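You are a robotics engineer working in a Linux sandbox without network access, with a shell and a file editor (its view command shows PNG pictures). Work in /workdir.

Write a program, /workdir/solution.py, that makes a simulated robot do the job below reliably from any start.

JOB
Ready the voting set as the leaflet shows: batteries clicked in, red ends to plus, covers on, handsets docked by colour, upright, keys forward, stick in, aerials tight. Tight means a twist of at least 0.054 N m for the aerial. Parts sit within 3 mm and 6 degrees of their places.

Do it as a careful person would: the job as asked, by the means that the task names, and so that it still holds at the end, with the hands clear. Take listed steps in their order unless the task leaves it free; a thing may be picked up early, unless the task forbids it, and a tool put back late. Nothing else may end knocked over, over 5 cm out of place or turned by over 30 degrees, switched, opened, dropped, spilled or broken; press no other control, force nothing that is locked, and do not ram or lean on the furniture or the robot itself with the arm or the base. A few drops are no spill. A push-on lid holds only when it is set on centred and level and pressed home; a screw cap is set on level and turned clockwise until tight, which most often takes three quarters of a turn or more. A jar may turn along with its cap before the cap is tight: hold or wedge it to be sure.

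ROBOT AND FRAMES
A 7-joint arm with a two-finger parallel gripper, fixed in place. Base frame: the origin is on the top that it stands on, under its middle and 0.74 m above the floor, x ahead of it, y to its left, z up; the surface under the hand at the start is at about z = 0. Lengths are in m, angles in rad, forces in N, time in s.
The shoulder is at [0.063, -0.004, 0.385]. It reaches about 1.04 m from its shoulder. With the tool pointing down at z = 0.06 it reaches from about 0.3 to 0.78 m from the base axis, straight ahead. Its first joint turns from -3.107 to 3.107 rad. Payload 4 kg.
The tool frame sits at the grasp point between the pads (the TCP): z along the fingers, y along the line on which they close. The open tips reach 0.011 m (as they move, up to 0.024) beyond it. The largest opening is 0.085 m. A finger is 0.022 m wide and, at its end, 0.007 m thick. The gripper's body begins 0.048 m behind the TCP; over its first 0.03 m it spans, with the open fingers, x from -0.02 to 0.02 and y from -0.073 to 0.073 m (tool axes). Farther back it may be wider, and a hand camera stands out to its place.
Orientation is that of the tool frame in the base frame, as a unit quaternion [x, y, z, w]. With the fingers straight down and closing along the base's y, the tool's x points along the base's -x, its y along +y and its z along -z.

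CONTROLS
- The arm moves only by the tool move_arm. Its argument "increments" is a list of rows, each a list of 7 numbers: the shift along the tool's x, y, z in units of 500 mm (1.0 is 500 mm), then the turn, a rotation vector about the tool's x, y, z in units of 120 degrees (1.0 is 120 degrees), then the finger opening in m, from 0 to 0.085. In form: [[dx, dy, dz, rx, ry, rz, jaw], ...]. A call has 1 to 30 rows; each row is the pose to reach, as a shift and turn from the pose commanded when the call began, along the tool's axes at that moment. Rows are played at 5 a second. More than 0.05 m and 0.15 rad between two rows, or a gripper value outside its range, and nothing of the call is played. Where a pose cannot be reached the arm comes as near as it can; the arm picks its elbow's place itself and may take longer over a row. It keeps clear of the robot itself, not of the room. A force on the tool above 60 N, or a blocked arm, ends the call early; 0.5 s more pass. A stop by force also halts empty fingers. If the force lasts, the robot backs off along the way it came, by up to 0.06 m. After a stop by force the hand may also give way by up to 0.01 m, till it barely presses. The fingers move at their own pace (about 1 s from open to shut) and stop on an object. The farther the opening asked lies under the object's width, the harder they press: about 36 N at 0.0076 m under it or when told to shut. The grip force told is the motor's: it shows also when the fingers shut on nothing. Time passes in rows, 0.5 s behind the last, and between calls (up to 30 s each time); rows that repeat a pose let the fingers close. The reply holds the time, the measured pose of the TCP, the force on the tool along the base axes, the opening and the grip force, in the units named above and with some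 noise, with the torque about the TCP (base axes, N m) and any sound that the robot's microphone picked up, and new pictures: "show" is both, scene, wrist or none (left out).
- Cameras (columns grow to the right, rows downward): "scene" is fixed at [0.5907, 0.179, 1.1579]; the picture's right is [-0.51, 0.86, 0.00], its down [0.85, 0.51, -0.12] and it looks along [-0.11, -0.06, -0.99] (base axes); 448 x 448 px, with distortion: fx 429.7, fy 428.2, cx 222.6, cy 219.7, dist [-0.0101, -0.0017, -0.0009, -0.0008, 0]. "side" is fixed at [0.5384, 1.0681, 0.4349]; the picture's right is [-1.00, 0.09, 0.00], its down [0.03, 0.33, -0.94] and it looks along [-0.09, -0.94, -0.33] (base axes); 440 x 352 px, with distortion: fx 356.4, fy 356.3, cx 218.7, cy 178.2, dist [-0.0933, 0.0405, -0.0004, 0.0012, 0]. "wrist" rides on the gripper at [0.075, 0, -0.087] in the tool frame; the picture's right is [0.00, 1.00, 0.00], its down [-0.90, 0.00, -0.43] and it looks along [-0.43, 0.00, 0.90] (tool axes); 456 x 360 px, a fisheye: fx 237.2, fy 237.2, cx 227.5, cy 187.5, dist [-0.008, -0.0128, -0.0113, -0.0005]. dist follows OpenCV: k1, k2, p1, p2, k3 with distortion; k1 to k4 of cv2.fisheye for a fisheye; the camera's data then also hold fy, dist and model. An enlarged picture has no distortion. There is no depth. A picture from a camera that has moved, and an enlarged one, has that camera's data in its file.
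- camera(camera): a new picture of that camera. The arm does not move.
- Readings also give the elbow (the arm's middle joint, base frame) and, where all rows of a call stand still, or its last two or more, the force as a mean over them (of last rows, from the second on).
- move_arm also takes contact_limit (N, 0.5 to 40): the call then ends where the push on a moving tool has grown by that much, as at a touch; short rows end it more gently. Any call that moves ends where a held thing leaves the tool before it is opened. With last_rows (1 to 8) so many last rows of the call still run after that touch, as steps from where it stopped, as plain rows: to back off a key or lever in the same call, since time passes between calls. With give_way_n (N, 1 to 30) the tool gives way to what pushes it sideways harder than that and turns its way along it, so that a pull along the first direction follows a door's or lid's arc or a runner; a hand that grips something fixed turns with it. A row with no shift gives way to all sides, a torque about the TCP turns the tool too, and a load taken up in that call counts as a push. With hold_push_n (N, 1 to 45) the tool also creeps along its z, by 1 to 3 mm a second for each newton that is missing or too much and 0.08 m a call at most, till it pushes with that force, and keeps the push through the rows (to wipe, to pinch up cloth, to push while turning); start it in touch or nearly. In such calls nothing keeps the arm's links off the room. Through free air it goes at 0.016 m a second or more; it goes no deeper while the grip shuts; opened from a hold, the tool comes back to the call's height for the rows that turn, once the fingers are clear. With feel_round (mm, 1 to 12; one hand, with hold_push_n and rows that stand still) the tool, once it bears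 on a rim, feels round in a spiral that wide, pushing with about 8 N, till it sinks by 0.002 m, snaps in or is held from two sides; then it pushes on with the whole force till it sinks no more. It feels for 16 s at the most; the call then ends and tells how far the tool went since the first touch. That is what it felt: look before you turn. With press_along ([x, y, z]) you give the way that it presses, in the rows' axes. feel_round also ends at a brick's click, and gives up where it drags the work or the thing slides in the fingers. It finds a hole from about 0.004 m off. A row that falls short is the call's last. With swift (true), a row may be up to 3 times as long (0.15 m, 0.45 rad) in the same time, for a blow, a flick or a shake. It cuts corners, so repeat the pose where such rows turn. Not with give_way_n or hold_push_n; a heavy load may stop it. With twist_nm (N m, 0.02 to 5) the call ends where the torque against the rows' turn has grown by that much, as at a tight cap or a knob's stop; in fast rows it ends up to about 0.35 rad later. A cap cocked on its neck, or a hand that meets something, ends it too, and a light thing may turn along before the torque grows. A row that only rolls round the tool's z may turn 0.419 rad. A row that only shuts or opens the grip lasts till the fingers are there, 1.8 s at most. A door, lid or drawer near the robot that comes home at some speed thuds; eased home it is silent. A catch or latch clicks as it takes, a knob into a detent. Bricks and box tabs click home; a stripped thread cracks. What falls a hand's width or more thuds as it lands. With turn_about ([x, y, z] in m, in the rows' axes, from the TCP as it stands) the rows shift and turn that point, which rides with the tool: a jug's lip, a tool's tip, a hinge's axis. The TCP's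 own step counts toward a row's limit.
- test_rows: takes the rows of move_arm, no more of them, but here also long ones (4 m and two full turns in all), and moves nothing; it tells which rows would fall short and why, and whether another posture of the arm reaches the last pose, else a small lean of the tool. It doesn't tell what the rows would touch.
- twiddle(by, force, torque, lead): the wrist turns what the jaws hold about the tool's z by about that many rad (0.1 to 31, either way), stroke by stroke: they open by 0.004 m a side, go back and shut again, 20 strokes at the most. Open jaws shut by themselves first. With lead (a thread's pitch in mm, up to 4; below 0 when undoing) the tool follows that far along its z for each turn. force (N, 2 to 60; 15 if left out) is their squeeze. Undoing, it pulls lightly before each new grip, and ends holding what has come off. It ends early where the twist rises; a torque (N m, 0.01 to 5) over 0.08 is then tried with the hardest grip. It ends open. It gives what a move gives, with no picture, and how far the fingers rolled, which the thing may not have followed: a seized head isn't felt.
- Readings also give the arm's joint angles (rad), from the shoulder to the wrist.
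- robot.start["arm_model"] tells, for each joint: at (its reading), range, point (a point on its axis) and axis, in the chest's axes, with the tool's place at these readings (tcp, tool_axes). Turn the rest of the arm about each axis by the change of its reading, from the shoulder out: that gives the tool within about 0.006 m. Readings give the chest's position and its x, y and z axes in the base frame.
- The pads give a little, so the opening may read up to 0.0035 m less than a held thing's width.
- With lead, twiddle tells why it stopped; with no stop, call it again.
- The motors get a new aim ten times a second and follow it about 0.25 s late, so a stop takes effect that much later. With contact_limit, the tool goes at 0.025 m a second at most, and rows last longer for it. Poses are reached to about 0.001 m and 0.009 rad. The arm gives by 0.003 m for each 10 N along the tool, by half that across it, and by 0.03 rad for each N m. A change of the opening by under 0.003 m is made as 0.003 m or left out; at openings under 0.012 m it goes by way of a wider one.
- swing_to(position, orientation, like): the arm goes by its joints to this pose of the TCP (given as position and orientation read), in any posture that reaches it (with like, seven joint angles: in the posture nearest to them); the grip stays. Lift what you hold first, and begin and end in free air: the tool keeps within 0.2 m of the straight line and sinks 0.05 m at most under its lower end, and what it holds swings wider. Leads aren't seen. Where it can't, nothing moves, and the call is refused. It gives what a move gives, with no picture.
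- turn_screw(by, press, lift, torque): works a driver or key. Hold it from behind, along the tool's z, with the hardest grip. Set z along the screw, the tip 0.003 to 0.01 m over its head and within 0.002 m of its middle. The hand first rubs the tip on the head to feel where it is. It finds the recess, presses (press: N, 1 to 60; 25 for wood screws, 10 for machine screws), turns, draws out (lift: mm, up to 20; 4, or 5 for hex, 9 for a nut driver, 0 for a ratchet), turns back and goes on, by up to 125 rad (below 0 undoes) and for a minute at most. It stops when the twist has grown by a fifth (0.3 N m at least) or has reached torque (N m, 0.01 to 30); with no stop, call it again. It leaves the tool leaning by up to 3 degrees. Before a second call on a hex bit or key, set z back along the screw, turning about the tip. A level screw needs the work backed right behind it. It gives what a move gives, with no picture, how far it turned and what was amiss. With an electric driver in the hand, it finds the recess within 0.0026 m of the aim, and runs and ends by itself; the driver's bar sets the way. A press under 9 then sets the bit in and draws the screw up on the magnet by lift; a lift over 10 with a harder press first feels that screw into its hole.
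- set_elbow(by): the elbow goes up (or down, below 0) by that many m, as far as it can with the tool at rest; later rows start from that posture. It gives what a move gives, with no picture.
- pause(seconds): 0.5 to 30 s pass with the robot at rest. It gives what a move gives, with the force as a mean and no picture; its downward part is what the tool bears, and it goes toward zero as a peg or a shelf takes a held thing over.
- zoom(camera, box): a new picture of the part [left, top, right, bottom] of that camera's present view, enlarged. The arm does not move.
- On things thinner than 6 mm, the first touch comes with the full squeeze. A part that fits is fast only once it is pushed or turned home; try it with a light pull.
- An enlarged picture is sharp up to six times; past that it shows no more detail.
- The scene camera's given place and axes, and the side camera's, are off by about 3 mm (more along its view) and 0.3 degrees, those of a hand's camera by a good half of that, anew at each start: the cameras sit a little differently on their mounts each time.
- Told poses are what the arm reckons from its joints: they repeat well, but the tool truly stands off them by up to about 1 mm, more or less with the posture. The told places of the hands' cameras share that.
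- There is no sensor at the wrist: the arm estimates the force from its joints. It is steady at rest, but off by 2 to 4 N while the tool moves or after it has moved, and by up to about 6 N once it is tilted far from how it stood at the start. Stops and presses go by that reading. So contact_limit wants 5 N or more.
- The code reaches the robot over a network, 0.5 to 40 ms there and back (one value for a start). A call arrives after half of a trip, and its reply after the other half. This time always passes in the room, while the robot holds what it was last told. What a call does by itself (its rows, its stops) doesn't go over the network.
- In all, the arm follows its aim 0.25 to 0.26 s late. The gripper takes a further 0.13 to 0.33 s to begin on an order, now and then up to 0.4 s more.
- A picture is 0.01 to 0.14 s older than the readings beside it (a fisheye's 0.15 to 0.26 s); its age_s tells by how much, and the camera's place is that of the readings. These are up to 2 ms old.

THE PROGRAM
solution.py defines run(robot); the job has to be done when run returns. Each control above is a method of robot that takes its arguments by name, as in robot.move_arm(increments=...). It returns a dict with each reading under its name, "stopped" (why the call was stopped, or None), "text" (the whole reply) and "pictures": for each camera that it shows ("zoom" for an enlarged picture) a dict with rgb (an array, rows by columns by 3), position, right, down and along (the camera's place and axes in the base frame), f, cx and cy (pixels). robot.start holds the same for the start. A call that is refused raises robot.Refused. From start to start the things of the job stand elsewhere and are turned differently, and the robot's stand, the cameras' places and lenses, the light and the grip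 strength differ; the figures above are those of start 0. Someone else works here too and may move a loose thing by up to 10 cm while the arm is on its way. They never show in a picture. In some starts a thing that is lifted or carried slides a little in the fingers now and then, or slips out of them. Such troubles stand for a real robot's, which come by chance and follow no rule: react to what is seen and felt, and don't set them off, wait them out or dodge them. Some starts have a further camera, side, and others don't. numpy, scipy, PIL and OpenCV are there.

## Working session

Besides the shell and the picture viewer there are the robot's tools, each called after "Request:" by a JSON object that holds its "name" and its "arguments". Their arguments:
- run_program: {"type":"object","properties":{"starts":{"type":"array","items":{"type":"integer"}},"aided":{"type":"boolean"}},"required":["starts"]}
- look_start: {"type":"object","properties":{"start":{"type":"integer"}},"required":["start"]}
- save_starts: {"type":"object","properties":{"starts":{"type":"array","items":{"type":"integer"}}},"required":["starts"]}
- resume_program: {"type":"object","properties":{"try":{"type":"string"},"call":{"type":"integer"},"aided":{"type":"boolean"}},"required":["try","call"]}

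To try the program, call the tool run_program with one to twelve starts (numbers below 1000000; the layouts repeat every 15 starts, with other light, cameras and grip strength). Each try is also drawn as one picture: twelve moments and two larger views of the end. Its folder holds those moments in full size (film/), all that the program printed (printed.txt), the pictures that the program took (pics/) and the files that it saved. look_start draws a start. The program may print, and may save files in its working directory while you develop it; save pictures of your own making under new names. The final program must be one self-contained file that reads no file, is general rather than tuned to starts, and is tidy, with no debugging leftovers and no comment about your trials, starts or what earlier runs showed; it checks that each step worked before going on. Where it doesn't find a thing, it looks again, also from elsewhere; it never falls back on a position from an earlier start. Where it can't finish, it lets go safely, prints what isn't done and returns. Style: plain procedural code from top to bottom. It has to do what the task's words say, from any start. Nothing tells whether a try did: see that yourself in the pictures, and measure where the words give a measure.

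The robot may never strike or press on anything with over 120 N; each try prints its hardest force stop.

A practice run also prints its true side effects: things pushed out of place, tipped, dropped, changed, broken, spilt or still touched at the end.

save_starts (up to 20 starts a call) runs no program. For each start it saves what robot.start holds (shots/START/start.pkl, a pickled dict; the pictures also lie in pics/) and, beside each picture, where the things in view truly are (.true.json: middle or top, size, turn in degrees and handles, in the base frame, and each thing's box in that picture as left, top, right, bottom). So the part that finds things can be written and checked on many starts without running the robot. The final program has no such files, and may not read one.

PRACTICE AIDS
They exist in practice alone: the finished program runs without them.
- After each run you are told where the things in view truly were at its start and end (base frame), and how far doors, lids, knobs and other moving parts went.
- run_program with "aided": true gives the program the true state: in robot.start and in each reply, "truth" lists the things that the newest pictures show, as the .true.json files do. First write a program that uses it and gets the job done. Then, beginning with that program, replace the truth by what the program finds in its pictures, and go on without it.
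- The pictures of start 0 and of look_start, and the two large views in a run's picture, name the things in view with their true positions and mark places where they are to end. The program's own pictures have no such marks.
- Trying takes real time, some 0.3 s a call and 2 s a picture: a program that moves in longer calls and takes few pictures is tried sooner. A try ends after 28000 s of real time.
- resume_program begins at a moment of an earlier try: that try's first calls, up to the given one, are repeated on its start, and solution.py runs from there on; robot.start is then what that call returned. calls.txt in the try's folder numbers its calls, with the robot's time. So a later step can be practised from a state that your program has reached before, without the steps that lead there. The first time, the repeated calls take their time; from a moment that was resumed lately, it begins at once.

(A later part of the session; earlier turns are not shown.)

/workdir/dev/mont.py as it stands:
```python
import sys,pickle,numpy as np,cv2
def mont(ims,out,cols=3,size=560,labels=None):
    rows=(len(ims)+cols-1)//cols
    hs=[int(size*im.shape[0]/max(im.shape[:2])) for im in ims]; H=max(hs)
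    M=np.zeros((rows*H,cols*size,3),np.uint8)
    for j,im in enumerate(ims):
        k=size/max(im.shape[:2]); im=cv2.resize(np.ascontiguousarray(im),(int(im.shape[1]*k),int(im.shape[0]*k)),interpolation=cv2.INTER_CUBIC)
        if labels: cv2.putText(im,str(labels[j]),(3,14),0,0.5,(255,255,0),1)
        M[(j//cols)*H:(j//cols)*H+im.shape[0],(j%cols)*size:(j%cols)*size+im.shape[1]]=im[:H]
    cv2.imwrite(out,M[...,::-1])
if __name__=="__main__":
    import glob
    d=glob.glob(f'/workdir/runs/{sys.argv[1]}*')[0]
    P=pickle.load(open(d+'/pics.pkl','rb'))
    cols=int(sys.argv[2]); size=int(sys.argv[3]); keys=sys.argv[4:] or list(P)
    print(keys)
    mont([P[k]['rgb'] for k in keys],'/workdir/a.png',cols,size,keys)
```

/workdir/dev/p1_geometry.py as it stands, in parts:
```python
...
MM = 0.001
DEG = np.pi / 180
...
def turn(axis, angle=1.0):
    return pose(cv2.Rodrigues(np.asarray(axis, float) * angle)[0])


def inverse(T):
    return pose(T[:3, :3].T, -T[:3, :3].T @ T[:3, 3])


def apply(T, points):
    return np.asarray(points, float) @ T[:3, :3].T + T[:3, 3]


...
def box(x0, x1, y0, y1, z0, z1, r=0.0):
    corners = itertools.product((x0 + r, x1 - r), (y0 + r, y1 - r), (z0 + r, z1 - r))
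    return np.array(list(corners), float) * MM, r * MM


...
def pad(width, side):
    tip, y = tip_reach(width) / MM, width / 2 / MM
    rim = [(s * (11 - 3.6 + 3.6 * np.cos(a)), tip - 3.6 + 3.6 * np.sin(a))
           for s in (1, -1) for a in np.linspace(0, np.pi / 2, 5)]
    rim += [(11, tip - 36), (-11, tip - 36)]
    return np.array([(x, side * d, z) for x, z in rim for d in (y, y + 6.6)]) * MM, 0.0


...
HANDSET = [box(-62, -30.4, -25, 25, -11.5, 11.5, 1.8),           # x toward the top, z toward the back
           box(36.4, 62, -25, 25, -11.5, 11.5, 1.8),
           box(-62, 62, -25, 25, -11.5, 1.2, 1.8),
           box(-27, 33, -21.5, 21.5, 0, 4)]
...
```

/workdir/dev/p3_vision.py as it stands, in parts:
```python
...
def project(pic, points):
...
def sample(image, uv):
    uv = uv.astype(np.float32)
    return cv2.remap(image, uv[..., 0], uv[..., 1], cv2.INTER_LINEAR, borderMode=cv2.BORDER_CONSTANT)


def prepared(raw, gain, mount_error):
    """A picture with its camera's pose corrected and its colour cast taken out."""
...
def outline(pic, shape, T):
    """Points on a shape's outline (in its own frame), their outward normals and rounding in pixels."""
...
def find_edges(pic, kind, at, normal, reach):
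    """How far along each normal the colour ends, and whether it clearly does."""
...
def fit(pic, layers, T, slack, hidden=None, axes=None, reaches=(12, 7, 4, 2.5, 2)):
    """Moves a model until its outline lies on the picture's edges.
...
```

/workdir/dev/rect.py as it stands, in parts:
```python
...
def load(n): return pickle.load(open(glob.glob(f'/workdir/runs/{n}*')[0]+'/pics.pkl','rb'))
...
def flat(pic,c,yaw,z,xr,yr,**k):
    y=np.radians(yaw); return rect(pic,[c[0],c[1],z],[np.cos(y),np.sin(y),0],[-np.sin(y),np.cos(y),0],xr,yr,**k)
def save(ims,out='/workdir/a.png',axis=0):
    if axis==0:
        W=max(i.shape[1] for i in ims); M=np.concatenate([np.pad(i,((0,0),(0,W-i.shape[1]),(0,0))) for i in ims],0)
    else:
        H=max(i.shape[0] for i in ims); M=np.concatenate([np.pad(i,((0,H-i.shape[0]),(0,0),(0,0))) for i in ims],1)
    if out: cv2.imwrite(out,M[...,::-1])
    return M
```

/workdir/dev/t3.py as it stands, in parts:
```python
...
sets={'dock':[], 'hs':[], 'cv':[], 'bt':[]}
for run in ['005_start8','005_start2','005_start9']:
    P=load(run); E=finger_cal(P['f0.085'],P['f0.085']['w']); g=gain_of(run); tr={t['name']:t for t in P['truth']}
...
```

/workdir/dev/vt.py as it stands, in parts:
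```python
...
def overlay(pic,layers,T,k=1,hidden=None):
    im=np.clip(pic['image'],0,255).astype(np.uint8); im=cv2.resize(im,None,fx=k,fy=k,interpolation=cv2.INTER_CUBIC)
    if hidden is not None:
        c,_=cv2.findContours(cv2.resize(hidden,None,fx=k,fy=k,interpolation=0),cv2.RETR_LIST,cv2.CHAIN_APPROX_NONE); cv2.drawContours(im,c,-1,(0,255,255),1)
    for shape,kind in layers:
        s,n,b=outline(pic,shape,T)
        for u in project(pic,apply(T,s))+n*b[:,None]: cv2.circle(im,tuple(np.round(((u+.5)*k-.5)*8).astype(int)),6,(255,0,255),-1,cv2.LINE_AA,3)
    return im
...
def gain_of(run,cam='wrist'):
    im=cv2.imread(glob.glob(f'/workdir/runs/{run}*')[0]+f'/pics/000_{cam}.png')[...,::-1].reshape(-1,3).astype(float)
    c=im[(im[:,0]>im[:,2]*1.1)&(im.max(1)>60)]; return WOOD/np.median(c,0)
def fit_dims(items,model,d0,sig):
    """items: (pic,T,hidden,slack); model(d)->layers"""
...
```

```bash
cd /workdir/dev; cat ../runs/017_start8/log.txt | cut -c1-420
```

```text
start t 272.8 [463.7, -55.0, 168.6] F [0.4, -0.1, -1.1] M [-0.01, -0.13, -0.21] w 0.0499 38.3  
   settle [0.0, 0.0, 0.0, 0.0, 0.0, 0.0]
above t 273.8 [463.7, -55.0, 168.6] F [0.5, -0.1, -1.2] M [0.01, -0.13, -0.2] w 0.0499 38.4  
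feel t 278.5 [464.8, -55.4, 141.2] F [-0.8, -0.4, 0.9] M [-0.2, -0.21, -0.26] w 0.0499 38.4 stopped in row 5: it sank and bears again, or is held from t ['the tool went since the first touch: [0.0003, -0.0001, -0.0238]', 'stopped in row 5: it sank and bears again, or is held from two sides; the commanded pose is now the measured one']
d in row 5: it sank and bears again, or is held from two sides; the commanded pose is now the measured one
[-0.99, 0.79, 27.4, -0.14, 0.56, -0.11]
   truth [([0.532, -0.01, 0.027], -136.0, 0, [0.0, 0.053]), ([0.464, -0.054, 0.083], -38.0, 90, [0.021, 0.145])]
out t 279.9 [464.6, -55.0, 170.4] F [-0.3, 0.2, -1.5] M [-0.15, -0.16, -0.22] w 0.0499 38.7  
   settle [0.4, -0.3, 0.5, 4.5, 0.3, 1.8]
above t 280.8 [463.5, -54.3, 169.1] F [0.4, -0.3, -1.3] M [-0.1, -0.06, -0.16] w 0.0499 38.8  
feel t 299.5 [462.0, -55.3, 141.6] F [3.2, 0.1, 8.0] M [-0.03, -0.25, -0.37] w 0.0499 38.8  ['the tool went since the first touch: [-0.0014, -0.0002, 0.0003]']

[1.02, -1.16, 27.01, -0.84, -0.52, -1.12]
   truth [([0.532, -0.01, 0.027], -136.0, 0, [0.0, 0.053]), ([0.463, -0.054, 0.083], -167.0, 90, [0.021, 0.146])]
out t 300.9 [458.9, -55.0, 165.9] F [-2.6, 0.1, -1.5] M [-0.2, -0.47, -0.09] w 0.0499 38.2  
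   settle [-0.0, 0.3, 0.0, -2.6, -1.1, 0.0]
above t 303.6 [465.6, -55.9, 168.6] F [-2.0, -1.0, -1.7] M [0.09, -0.62, -0.25] w 0.0499 38.9  
feel t 321.0 [464.0, -56.3, 164.6] F [3.6, -0.2, 5.1] M [0.0, -0.52, 0.11] w 0.0499 38.6  ['the tool went since the first touch: [-0.0018, -0.0005, -0.0007]']

[-1.14, -0.64, 4.01, -0.39, -1.2, 0.26]
   truth [([0.532, -0.01, 0.027], -136.0, 0, [0.0, 0.053]), ([0.465, -0.057, 0.107], 134.0, 88, [0.044, 0.169])]
out t 321.8 [460.0, -55.5, 166.7] F [-0.3, -0.9, -2.7] M [0.15, -0.34, -0.06] w 0.0499 38.7  
   settle [-0.2, -0.2, -0.3, 5.5, -2.3, 1.8]
above t 326.5 [462.1, -56.1, 168.6] F [-0.8, -0.7, -3.1] M [-0.07, -0.41, -0.11] w 0.0499 39.2  
feel t 334.4 [465.2, -53.9, 141.2] F [0.6, 0.4, 0.9] M [-0.17, -0.13, -0.15] w 0.0499 38.6 stopped in row 5: it sank and bears again, or is held from t ['the tool went since the first touch: [0.0025, 0.0021, -0.0236]', 'stopped in row 5: it sank and bears again, or is held from two sides; the commanded pose is now the measured one']
d in row 5: it sank and bears again, or is held from two sides; the commanded pose is now the measured one
[-0.19, 2.12, 27.38, 0.42, 1.57, -0.11]
   truth [([0.532, -0.01, 0.027], -136.0, 0, [0.0, 0.053]), ([0.464, -0.053, 0.083], 21.0, 90, [0.021, 0.146])]
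 step t 335.2 [465.1, -54.0, 141.2] F [-0.3, 0.4, 4.6] M [-0.1, -0.11, -0.14] w 0.0499 38.4  
 step t 335.9 [465.1, -54.1, 141.2] F [-1.5, 0.3, 9.1] M [-0.07, -0.08, -0.12] w 0.0499 38.9  
 step t 336.6 [464.8, -53.8, 141.1] F [-1.1, -0.2, 10.7] M [-0.09, -0.05, -0.15] w 0.0499 38.3  
 step t 337.4 [464.8, -53.8, 141.1] F [-2.3, -0.4, 15.3] M [-0.07, -0.06, -0.13] w 0.0499 38.9  
 step t 338.1 [464.7, -54.2, 141.0] F [-3.1, 0.6, 19.5] M [-0.02, -0.18, -0.15] w 0.0499 39.5  
 step t 338.8 [464.1, -54.2, 140.8] F [-3.6, 0.3, 24.0] M [-0.02, -0.3, -0.12] w 0.0499 38.9  
 step t 339.6 [463.9, -54.4, 140.7] F [-3.2, -0.8, 27.6] M [0.07, -0.2, -0.1] w 0.0499 38.9  
open t 341.6 [463.9, -54.3, 140.6] F [0.7, 0.2, -0.2] M [-0.08, -0.2, -0.2] w 0.062 0.0  
   truth [([0.532, -0.01, 0.027], -136.0, 0, [0.0, 0.053]), ([0.464, -0.054, 0.083], -46.0, 90, [0.021, 0.145])]
```

```bash
cd /workdir/dev; cat > t6.py <<'E'
from vt import *
import json
ims=[];lab=[]
for s in [0,1,3,4,5,6,7,10,12,14,30,1004]:
    st=pickle.load(open(f'../shots/{s}/start.pkl','rb')); raw=st['pictures']['scene']
    pic=prepared(raw,np.ones(3),np.eye(4))
    xs=np.arange(-0.3,1.1,0.003); ys=np.arange(0.7,-0.7,-0.003); XX,YY=np.meshgrid(xs,ys)
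    uv=project(pic,np.stack([XX,YY,0*XX],-1).reshape(-1,3)).reshape(*XX.shape,2)
    im=sample(raw['rgb'],uv); im=np.clip(im*(150/np.percentile(im,90)),0,255).astype(np.uint8)
    for g in np.arange(-0.2,1.1,0.2): im[::8,int((g+0.3)/0.003)]=(0,255,255)
    for g in np.arange(-0.6,0.7,0.2): im[int((0.7-g)/0.003),::8]=(0,255,255)
    ims.append(im); lab.append(f"{s} {np.round(raw['position'],2)} {np.round(st['arm_model']['point'][0],3)}")
mont(ims,'/workdir/a.png',4,466,lab)
E
python3 t6.py
```

```text
(no output)
```

View /workdir/a.png

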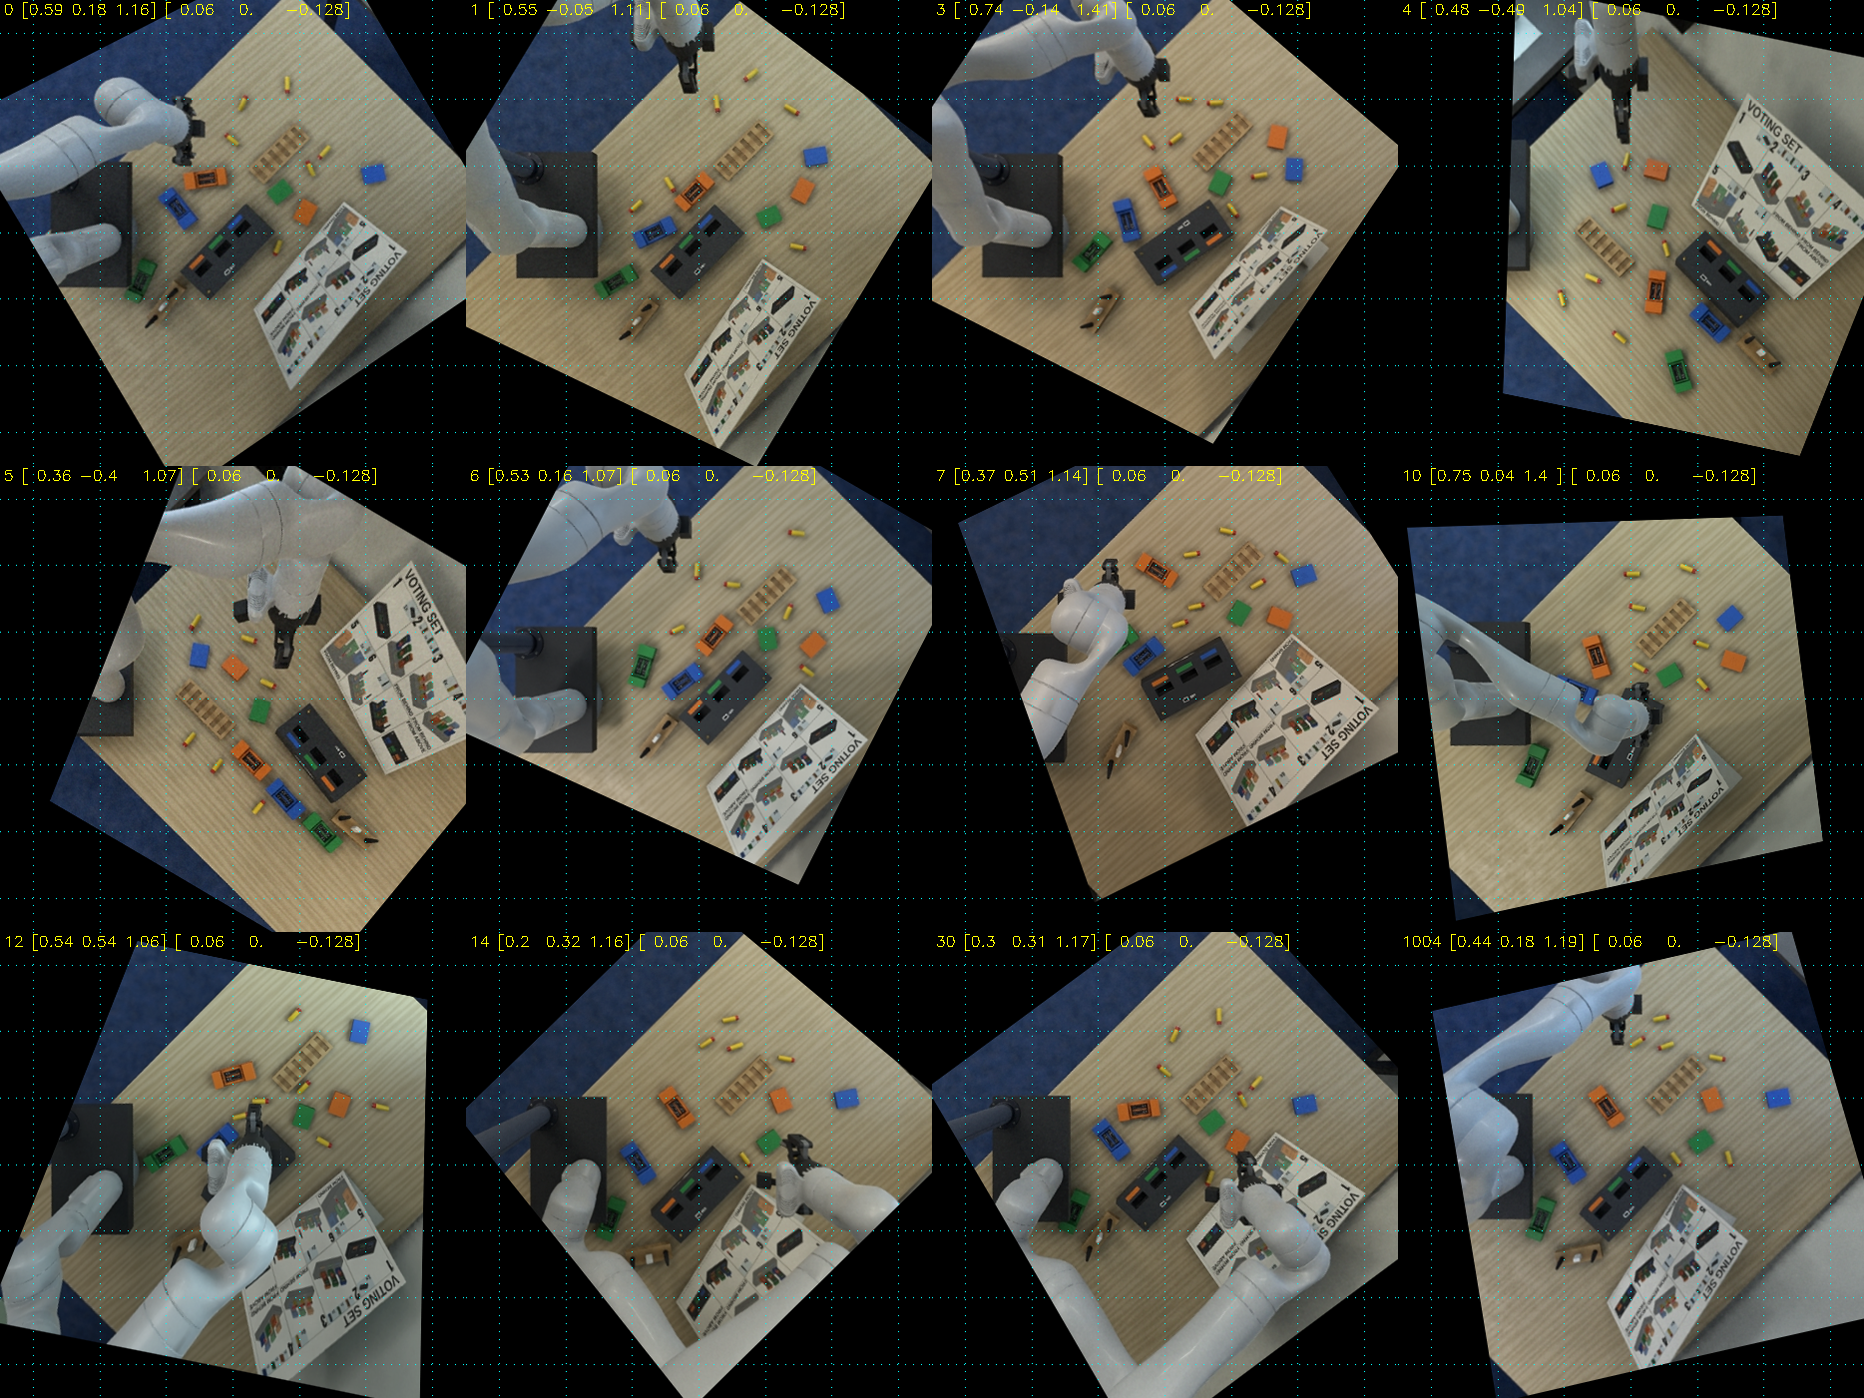

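```bash
cd /workdir/dev; cat > t7.py <<'E'
from vt import *
import json
ims=[];lab=[]
PL=[box(-120,120,-155,205,70,100)]
for s in [0,1,3,6,10,12,13,14,15,16,30,2005]:
    st=pickle.load(open(f'../shots/{s}/start.pkl','rb'))
    for cam in ('side',):
        if cam not in st['pictures']: continue
        raw=st['pictures'][cam]
        pic=prepared(raw,np.ones(3)*1.3,np.eye(4))
        uv=project(pic,PL[0][0]); c=uv.mean(0)
        if not (0<c[0]<440 and 0<c[1]<350): continue
        im=overlay(pic,[(PL,'')],np.eye(4),4); x,y=(c*4).astype(int)
        ims.append(np.pad(im,((400,400),(400,400),(0,0)))[y+400-200:y+400+250,x+400-330:x+400+330]); lab.append(f"{s} {np.round(raw['position'],2)}")
print(lab)
mont(ims[:6],'/workdir/a.png',3,600,lab)
E
python3 t7.py
```

```text
['0 [0.54 1.07 0.43]', '1 [0.43 1.27 0.62]', '3 [0.83 0.93 0.32]', '6 [0.9  0.96 0.32]', '10 [0.5  0.95 0.41]', '12 [1.12 1.67 0.63]', '13 [0.68 1.36 0.58]', '14 [0.39 1.05 0.59]', '15 [0.7  1.01 0.48]', '16 [0.46 0.96 0.43]', '30 [0.77 0.97 0.51]', '2005 [0.3  0.98 0.33]']
```

View /workdir/a.png

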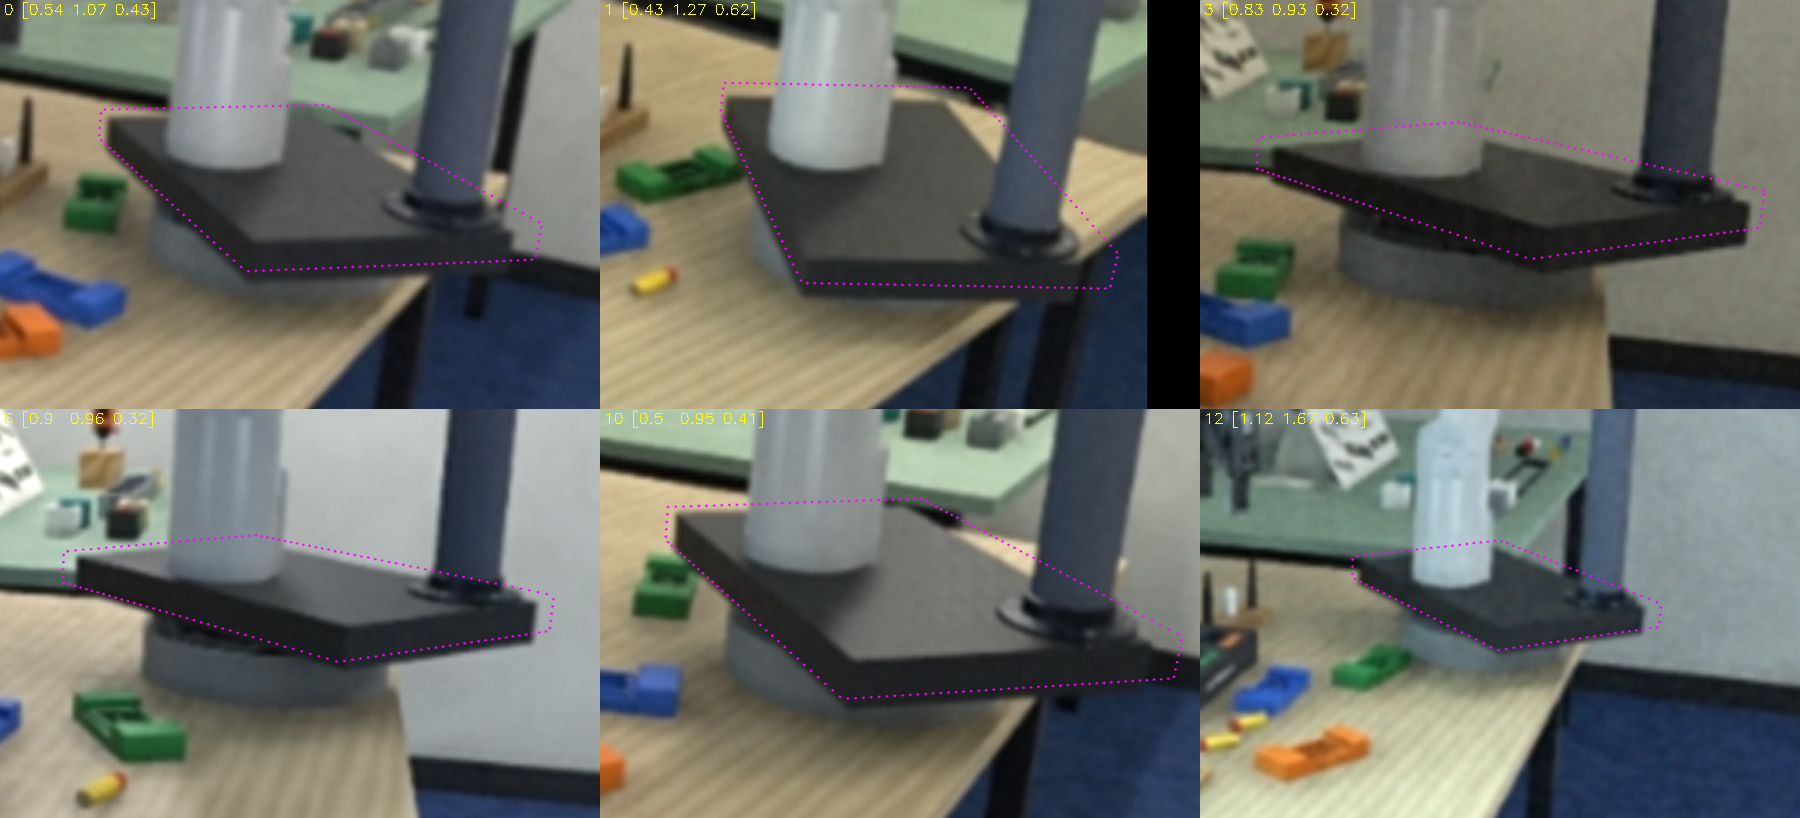

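```bash
cd /workdir/dev; cat > t8.py <<'E'
from vt import *
from scipy.optimize import least_squares
import json,os
pics=[]
for s in os.listdir('../shots'):
    st=pickle.load(open(f'../shots/{s}/start.pkl','rb'))
    for cam in ('side','scene'):
        if cam in st['pictures']: pics.append(prepared(st['pictures'][cam],np.ones(3),np.eye(4)))
d=np.array([-100,118,-142,200,65,93.])
for it,reach in enumerate([5,4,3,2,2]):
    obs=[]
    for pic in pics:
        s,n,b=outline(pic,[box(*d)],np.eye(4)); at=project(pic,s)
        if len(at)==0: continue
        off,ok=find_edges(pic,'dark',at,n,reach); H,W=pic['image'].shape[:2]
        ok&=(at.min(1)>8)&(at[:,0]<W-8)&(at[:,1]<H-8)
        out=sample(pic['hsv'],(at+n*(off[:,None]+3))[None])[0]; ok&=(out[:,0]>20)&(out[:,0]<55)&(out[:,2]>70)&(out[:,1]>0.12)
        lo,hi=d[::2],d[1::2]; t=(s[ok]*1000-lo)/(hi-lo)
        obs.append((pic,t,n[ok],np.sum((at+n*off[:,None])*n,1)[ok]))
    F=lambda v:np.concatenate([np.sum(project(p,(v[::2]+t*(v[1::2]-v[::2]))/1000)*n,1)-g for p,t,n,g in obs if len(t)])
    r=least_squares(F,d,loss='cauchy',f_scale=1.0); d=r.x; print(np.round(d,1),len(r.fun),np.median(abs(r.fun)))
names=set()
for s in sorted(os.listdir('../shots'),key=int):
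    for cam in ('scene','side','wrist'):
        f=f'../shots/{s}/pics/000_{cam}.true.json'
        if os.path.exists(f):
            for t in json.load(open(f))['things']:
                if t['name'] in('leaflet','aerial rack','cell rack') and (s,t['name']) not in names: names.add((s,t['name'])); print(s,t)
E
python3 t8.py | head -40; grep -h -o "cell rack[^;]*" ../runs/*/*.txt | head -3
```

```text
[ -89.7  120.1 -131.8  210.9   63.9   98.7] 1775 0.9218939639202404
[ -86.3  120.5 -131.6  214.2   64.9  100. ] 1860 0.9880861711797593
[ -86.   120.8 -131.5  214.2   65.   100.2] 1828 0.9266253947469067
[ -85.   120.6 -131.4  214.    64.9  100.4] 1764 0.8882852862136303
[ -84.9  120.6 -131.4  214.1   64.9  100.4] 1750 0.8710309117619346
```

```bash
cd /workdir/dev; cat > t9.py <<'E'
from vt import *
import rect
P=load('006'); Q=load('005_start9'); R=load('016')
ims=[P['H0']['rgb'],P['pressed1']['rgb'],Q['hs0']['rgb'],Q['hs1']['rgb']]
p=dict(P['H0']); 
from ex_base import project as pj
H=flat(0.452,0.229,0.0115,-25*DEG); pic=prepared(p,gain_of('006'),np.eye(4)); pic['pose']=p['pose']
H,sh=fit(pic,[(HANDSET,'orange')],H,[0.004,0.004,0.0005,0,0,0.05],reaches=(20,12,7,4,2.5,2))
def rf(pic,T,z,xr,yr,res=0.1,grid=5):
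    xs=np.arange(*xr,res); ys=np.arange(yr[1],yr[0],-res); XX,YY=np.meshgrid(xs,ys)
    uv=project(pic,apply(T,np.stack([XX,YY,0*XX+z],-1).reshape(-1,3)*MM)).reshape(*XX.shape,2); im=np.clip(sample(pic['image'],uv),0,255).astype(np.uint8)
    for g in range(int(np.ceil(xr[0]/grid))*grid,xr[1],grid): im[::6,int((g-xr[0])/res)]=(0,255,255); cv2.putText(im,str(g),(int((g-xr[0])/res)-8,im.shape[0]-4),0,0.4,(255,255,0),1)
    for g in range(int(np.ceil(yr[0]/grid))*grid+grid,yr[1],grid): im[int((yr[1]-g)/res),::6]=(0,255,255); cv2.putText(im,str(g),(2,int((yr[1]-g)/res)+4),0,0.4,(255,255,0),1)
    return im
top=save(ims,None,1)
q=R['U']; pu=prepared(q,gain_of('016'),np.eye(4)); pu['pose']=q['pose']
U=flat(0.40,0.50,0.062,0.9)@turn(Y,-90*DEG); U,sh=fit(pu,[([box(-62,62,-25,25,-11.5,11.5,1.8)],'orange')],U,[0.004,0.004,0.0005,0,0,0.05],reaches=(20,12,7,4,2.5,2))
bot_=save([rf(pic,H,-8.5,(-40,45),(-25,25)),rf(pu,U,-11.5,(-65,65),(-30,30),0.14,10)],None,1)
save([top,bot_])
E
python3 t9.py
```

```text
[ WARN:0@0.298] global loadsave.cpp:275 findDecoder imread_('/workdir/runs/016_start8/pics/000_wrist.png'): can't open/read file: check file path/integrity
Traceback (most recent call last):
  File "/workdir/dev/t9.py", line 16, in <module>
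    q=R['U']; pu=prepared(q,gain_of('016'),np.eye(4)); pu['pose']=q['pose']
                            ~~~~~~~^^^^^^^
  File "/workdir/dev/vt.py", line 20, in gain_of
    im=cv2.imread(glob.glob(f'/workdir/runs/{run}*')[0]+f'/pics/000_{cam}.png')[...,::-1].reshape(-1,3).astype(float)
       ~~~~~~~~~~~~~~~~~~~~~~~~~~~~~~~~~~~~~~~~~~~~~~~~~~~~~~~~~~~~~~~~~~~~~~~~^^^^^^^^^^
TypeError: 'NoneType' object is not subscriptable
```

View /workdir/a.png

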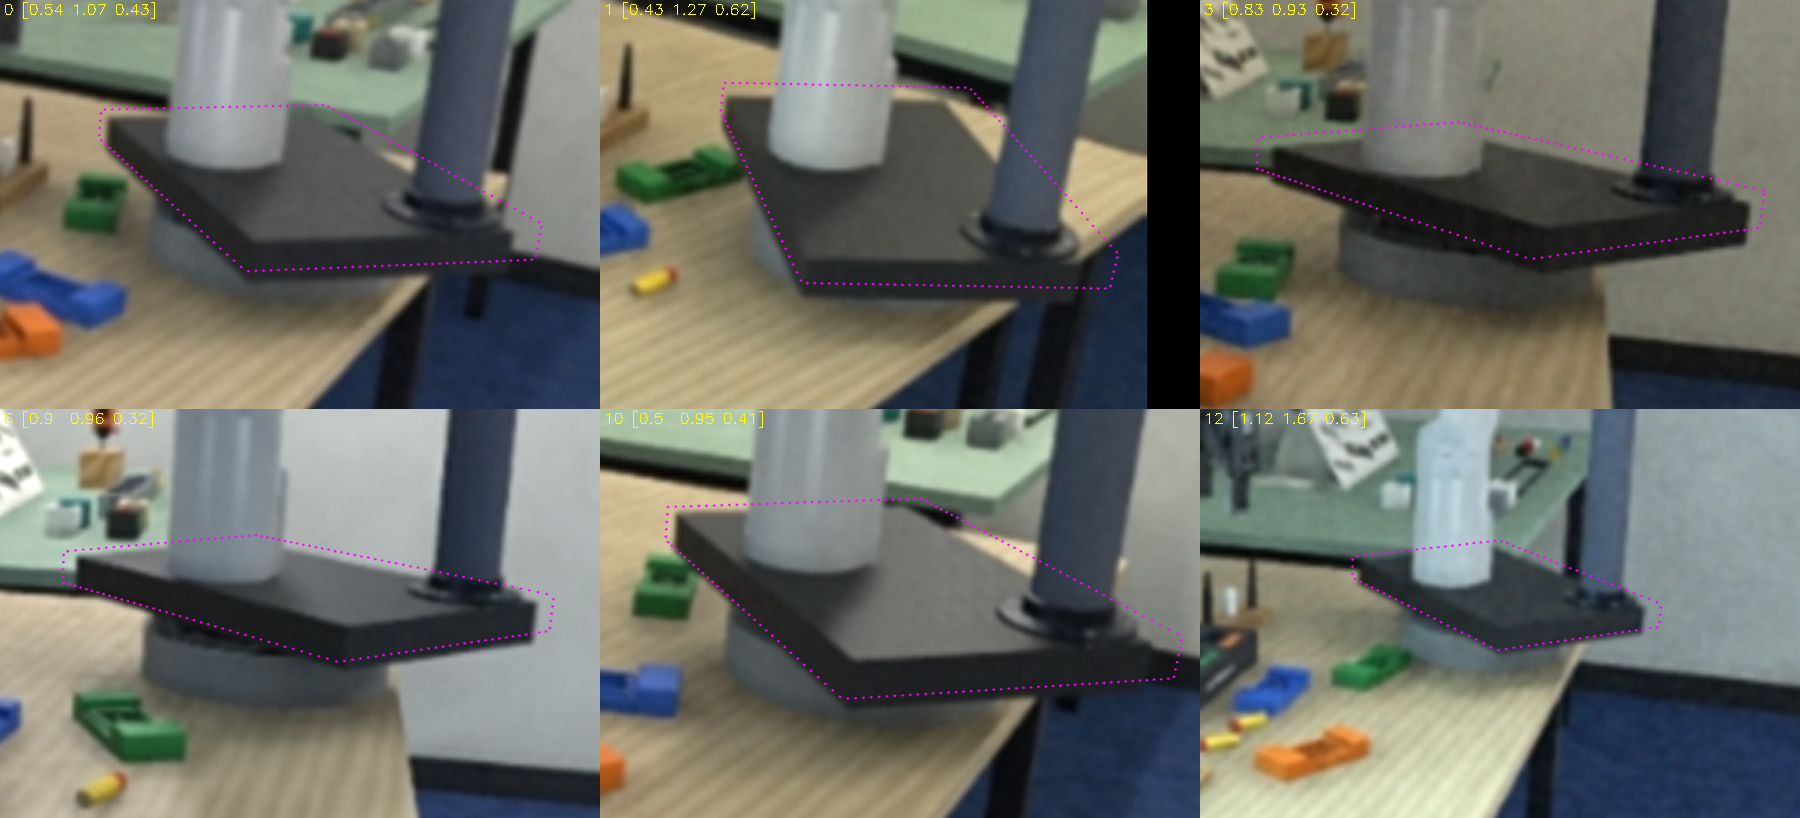

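```bash
cd /workdir/dev; rm -f ../a.png; sed -i "s/gain_of('016')/gain_of('006')/" t9.py; python3 t9.py; ls ../a.png
```

```text
../a.png
```

View /workdir/a.png

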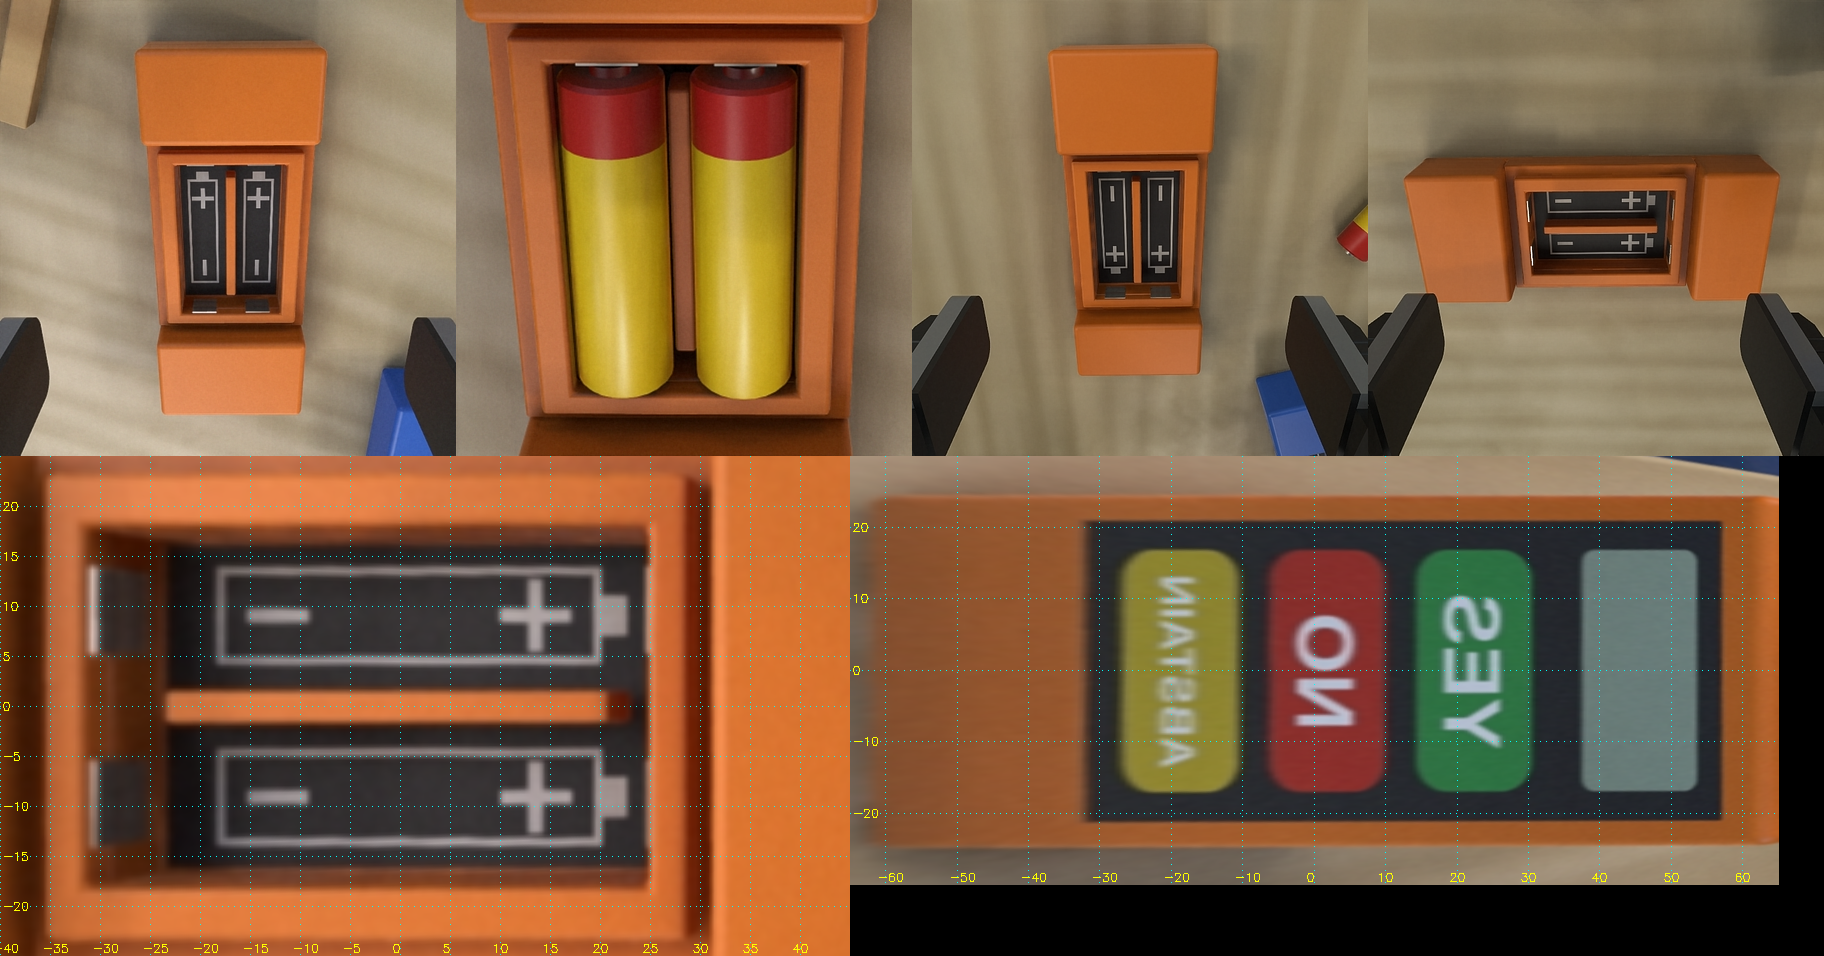

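```bash
cd /workdir/dev; rm -f ../a.png; cat > t10.py <<'E'
from vt import *
ims=[]
L=flat(0.672,-0.184,0,-129*DEG); K=flat(0.604,0.315,0,-135*DEG)
def sheet(d): return [(np.array([[s*d[0],y,z] for s in (-1,1) for y,z in ((d[1],d[3]),(d[2],d[4]))])*MM,0.0)]
items=[]
for s in (8,):
    st=pickle.load(open(f'../shots/{s}/start.pkl','rb'))
    for cam in ('scene','side','wrist'):
        pic=prepared(st['pictures'][cam],np.ones(3),np.eye(4)); items.append((pic,L,np.zeros(pic['image'].shape[:2],np.uint8),[0.002]*3+[0,0,0.005]))
Q=load('014'); p=Q['leaf']; pic=prepared(p,np.ones(3),np.eye(4)); items.append((pic,L,np.zeros(pic['image'].shape[:2],np.uint8),[0.002]*3+[0,0,0.005]))
m=lambda d:[(sheet(d),'white')]
d,Ts=fit_dims(items,m,[190,-75,75,3,266],np.array([30,30,30,3,3.]))
for (pic,*_),T in zip(items,Ts): ims.append(overlay(pic,m(d)+[([(apply(inverse(T)@K,box(-90,90,-30,30,0,10)[0]),0.0)],''),([box(-60,60,-40,110,0,4)],'')],T,2))
mont(ims,'/workdir/a.png',2,800)
E
python3 t10.py
```

```text
dims [203.08 -79.21  79.21   2.29 272.95] med 0.26
```

View /workdir/a.png

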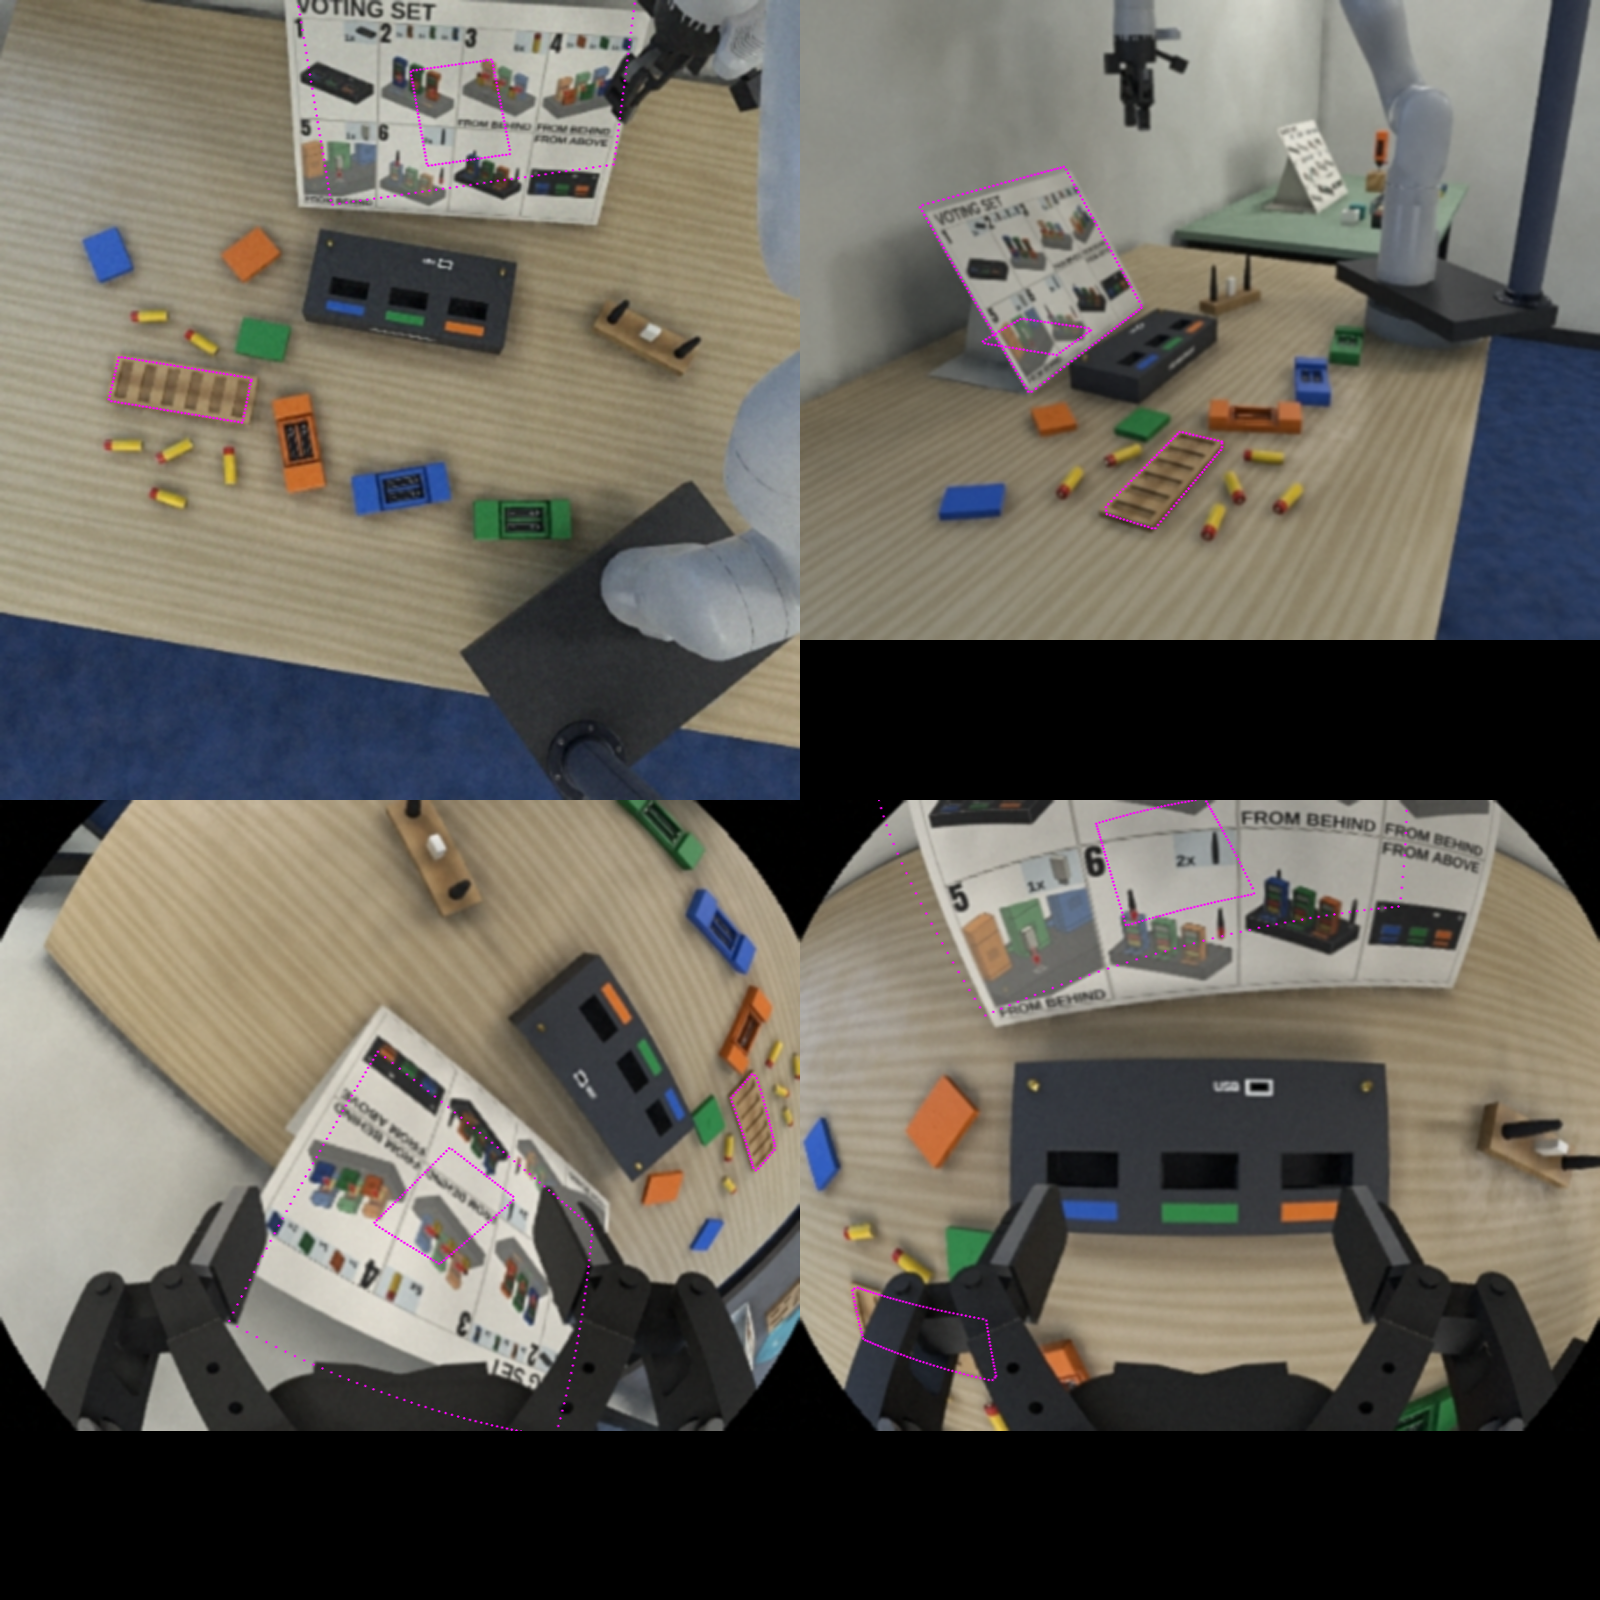

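```bash
cd /workdir/dev; cat > t10.py <<'E'
from vt import *
from scipy.optimize import least_squares
st=pickle.load(open(f'../shots/8/start.pkl','rb'))
sc,sd,wr=[prepared(st['pictures'][c],np.ones(3),np.eye(4)) for c in ('scene','side','wrist')]
lf=prepared(load('014')['leaf'],np.ones(3),np.eye(4))
def C(v):
    return apply(flat(v[0],v[1],0,v[2]),[[-v[3],0,v[6]],[v[3],0,v[6]],[-v[3],v[4],v[5]],[v[3],v[4],v[5]]])
def F(v):
    c=C(v); k=800/448; j=800/440; w=800/456
    return np.concatenate([(project(sc,c[:2])-(np.array([[299,207],[599,224]])/k-.5)).ravel(),(project(sd,c)-(np.array([[230,392],[341,306],[122,208],[266,168]])/j-.5)).ravel(),
      (project(lf,c[:2])-(np.array([[194,225],[653,187]])/w-.5)).ravel(),(project(wr,c[[1,3]])-(np.array([[383,206],[226,518]])/w-.5)).ravel()[:2]])
r=least_squares(F,[0.6,-0.1,-2.4,0.19,0.15,0.266,0.0]); print(np.round(r.x,4),r.x[2]/DEG,np.round(r.fun,1))
v=r.x; L=flat(v[0],v[1],0,v[2])
def ground(pic,u):
    r=least_squares(lambda p:project(pic,[p[0],p[1],0])[0]-u,[0.7,-0.1]); return apply(inverse(L),[*r.x,0])
print('foot',ground(sd,np.array([131,372])/(800/440)),ground(wr,np.array([287,331])/(800/456)))
print('table back',ground(wr,np.array([47,145])/(800/456)),ground(wr,np.array([270,368])/(800/456)))
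E
python3 t10.py
```

```text
[ 0.5986 -0.1245 -2.2603  0.2094  0.1571  0.2696  0.0045] -129.505962781923 [-0.5 -1.1 -1.5  0.1  0.   0.1  1.9 -1.1 -0.7  0.3  0.9 -0.3  1.   0.9
  0.2 -0.  -0.9  0.9]
foot [-0.19842532  0.19213143  0.        ] [0.20604616 0.19014948 0.        ]
table back [0.66909691 0.19348813 0.        ] [0.19547617 0.2505648  0.        ]
```

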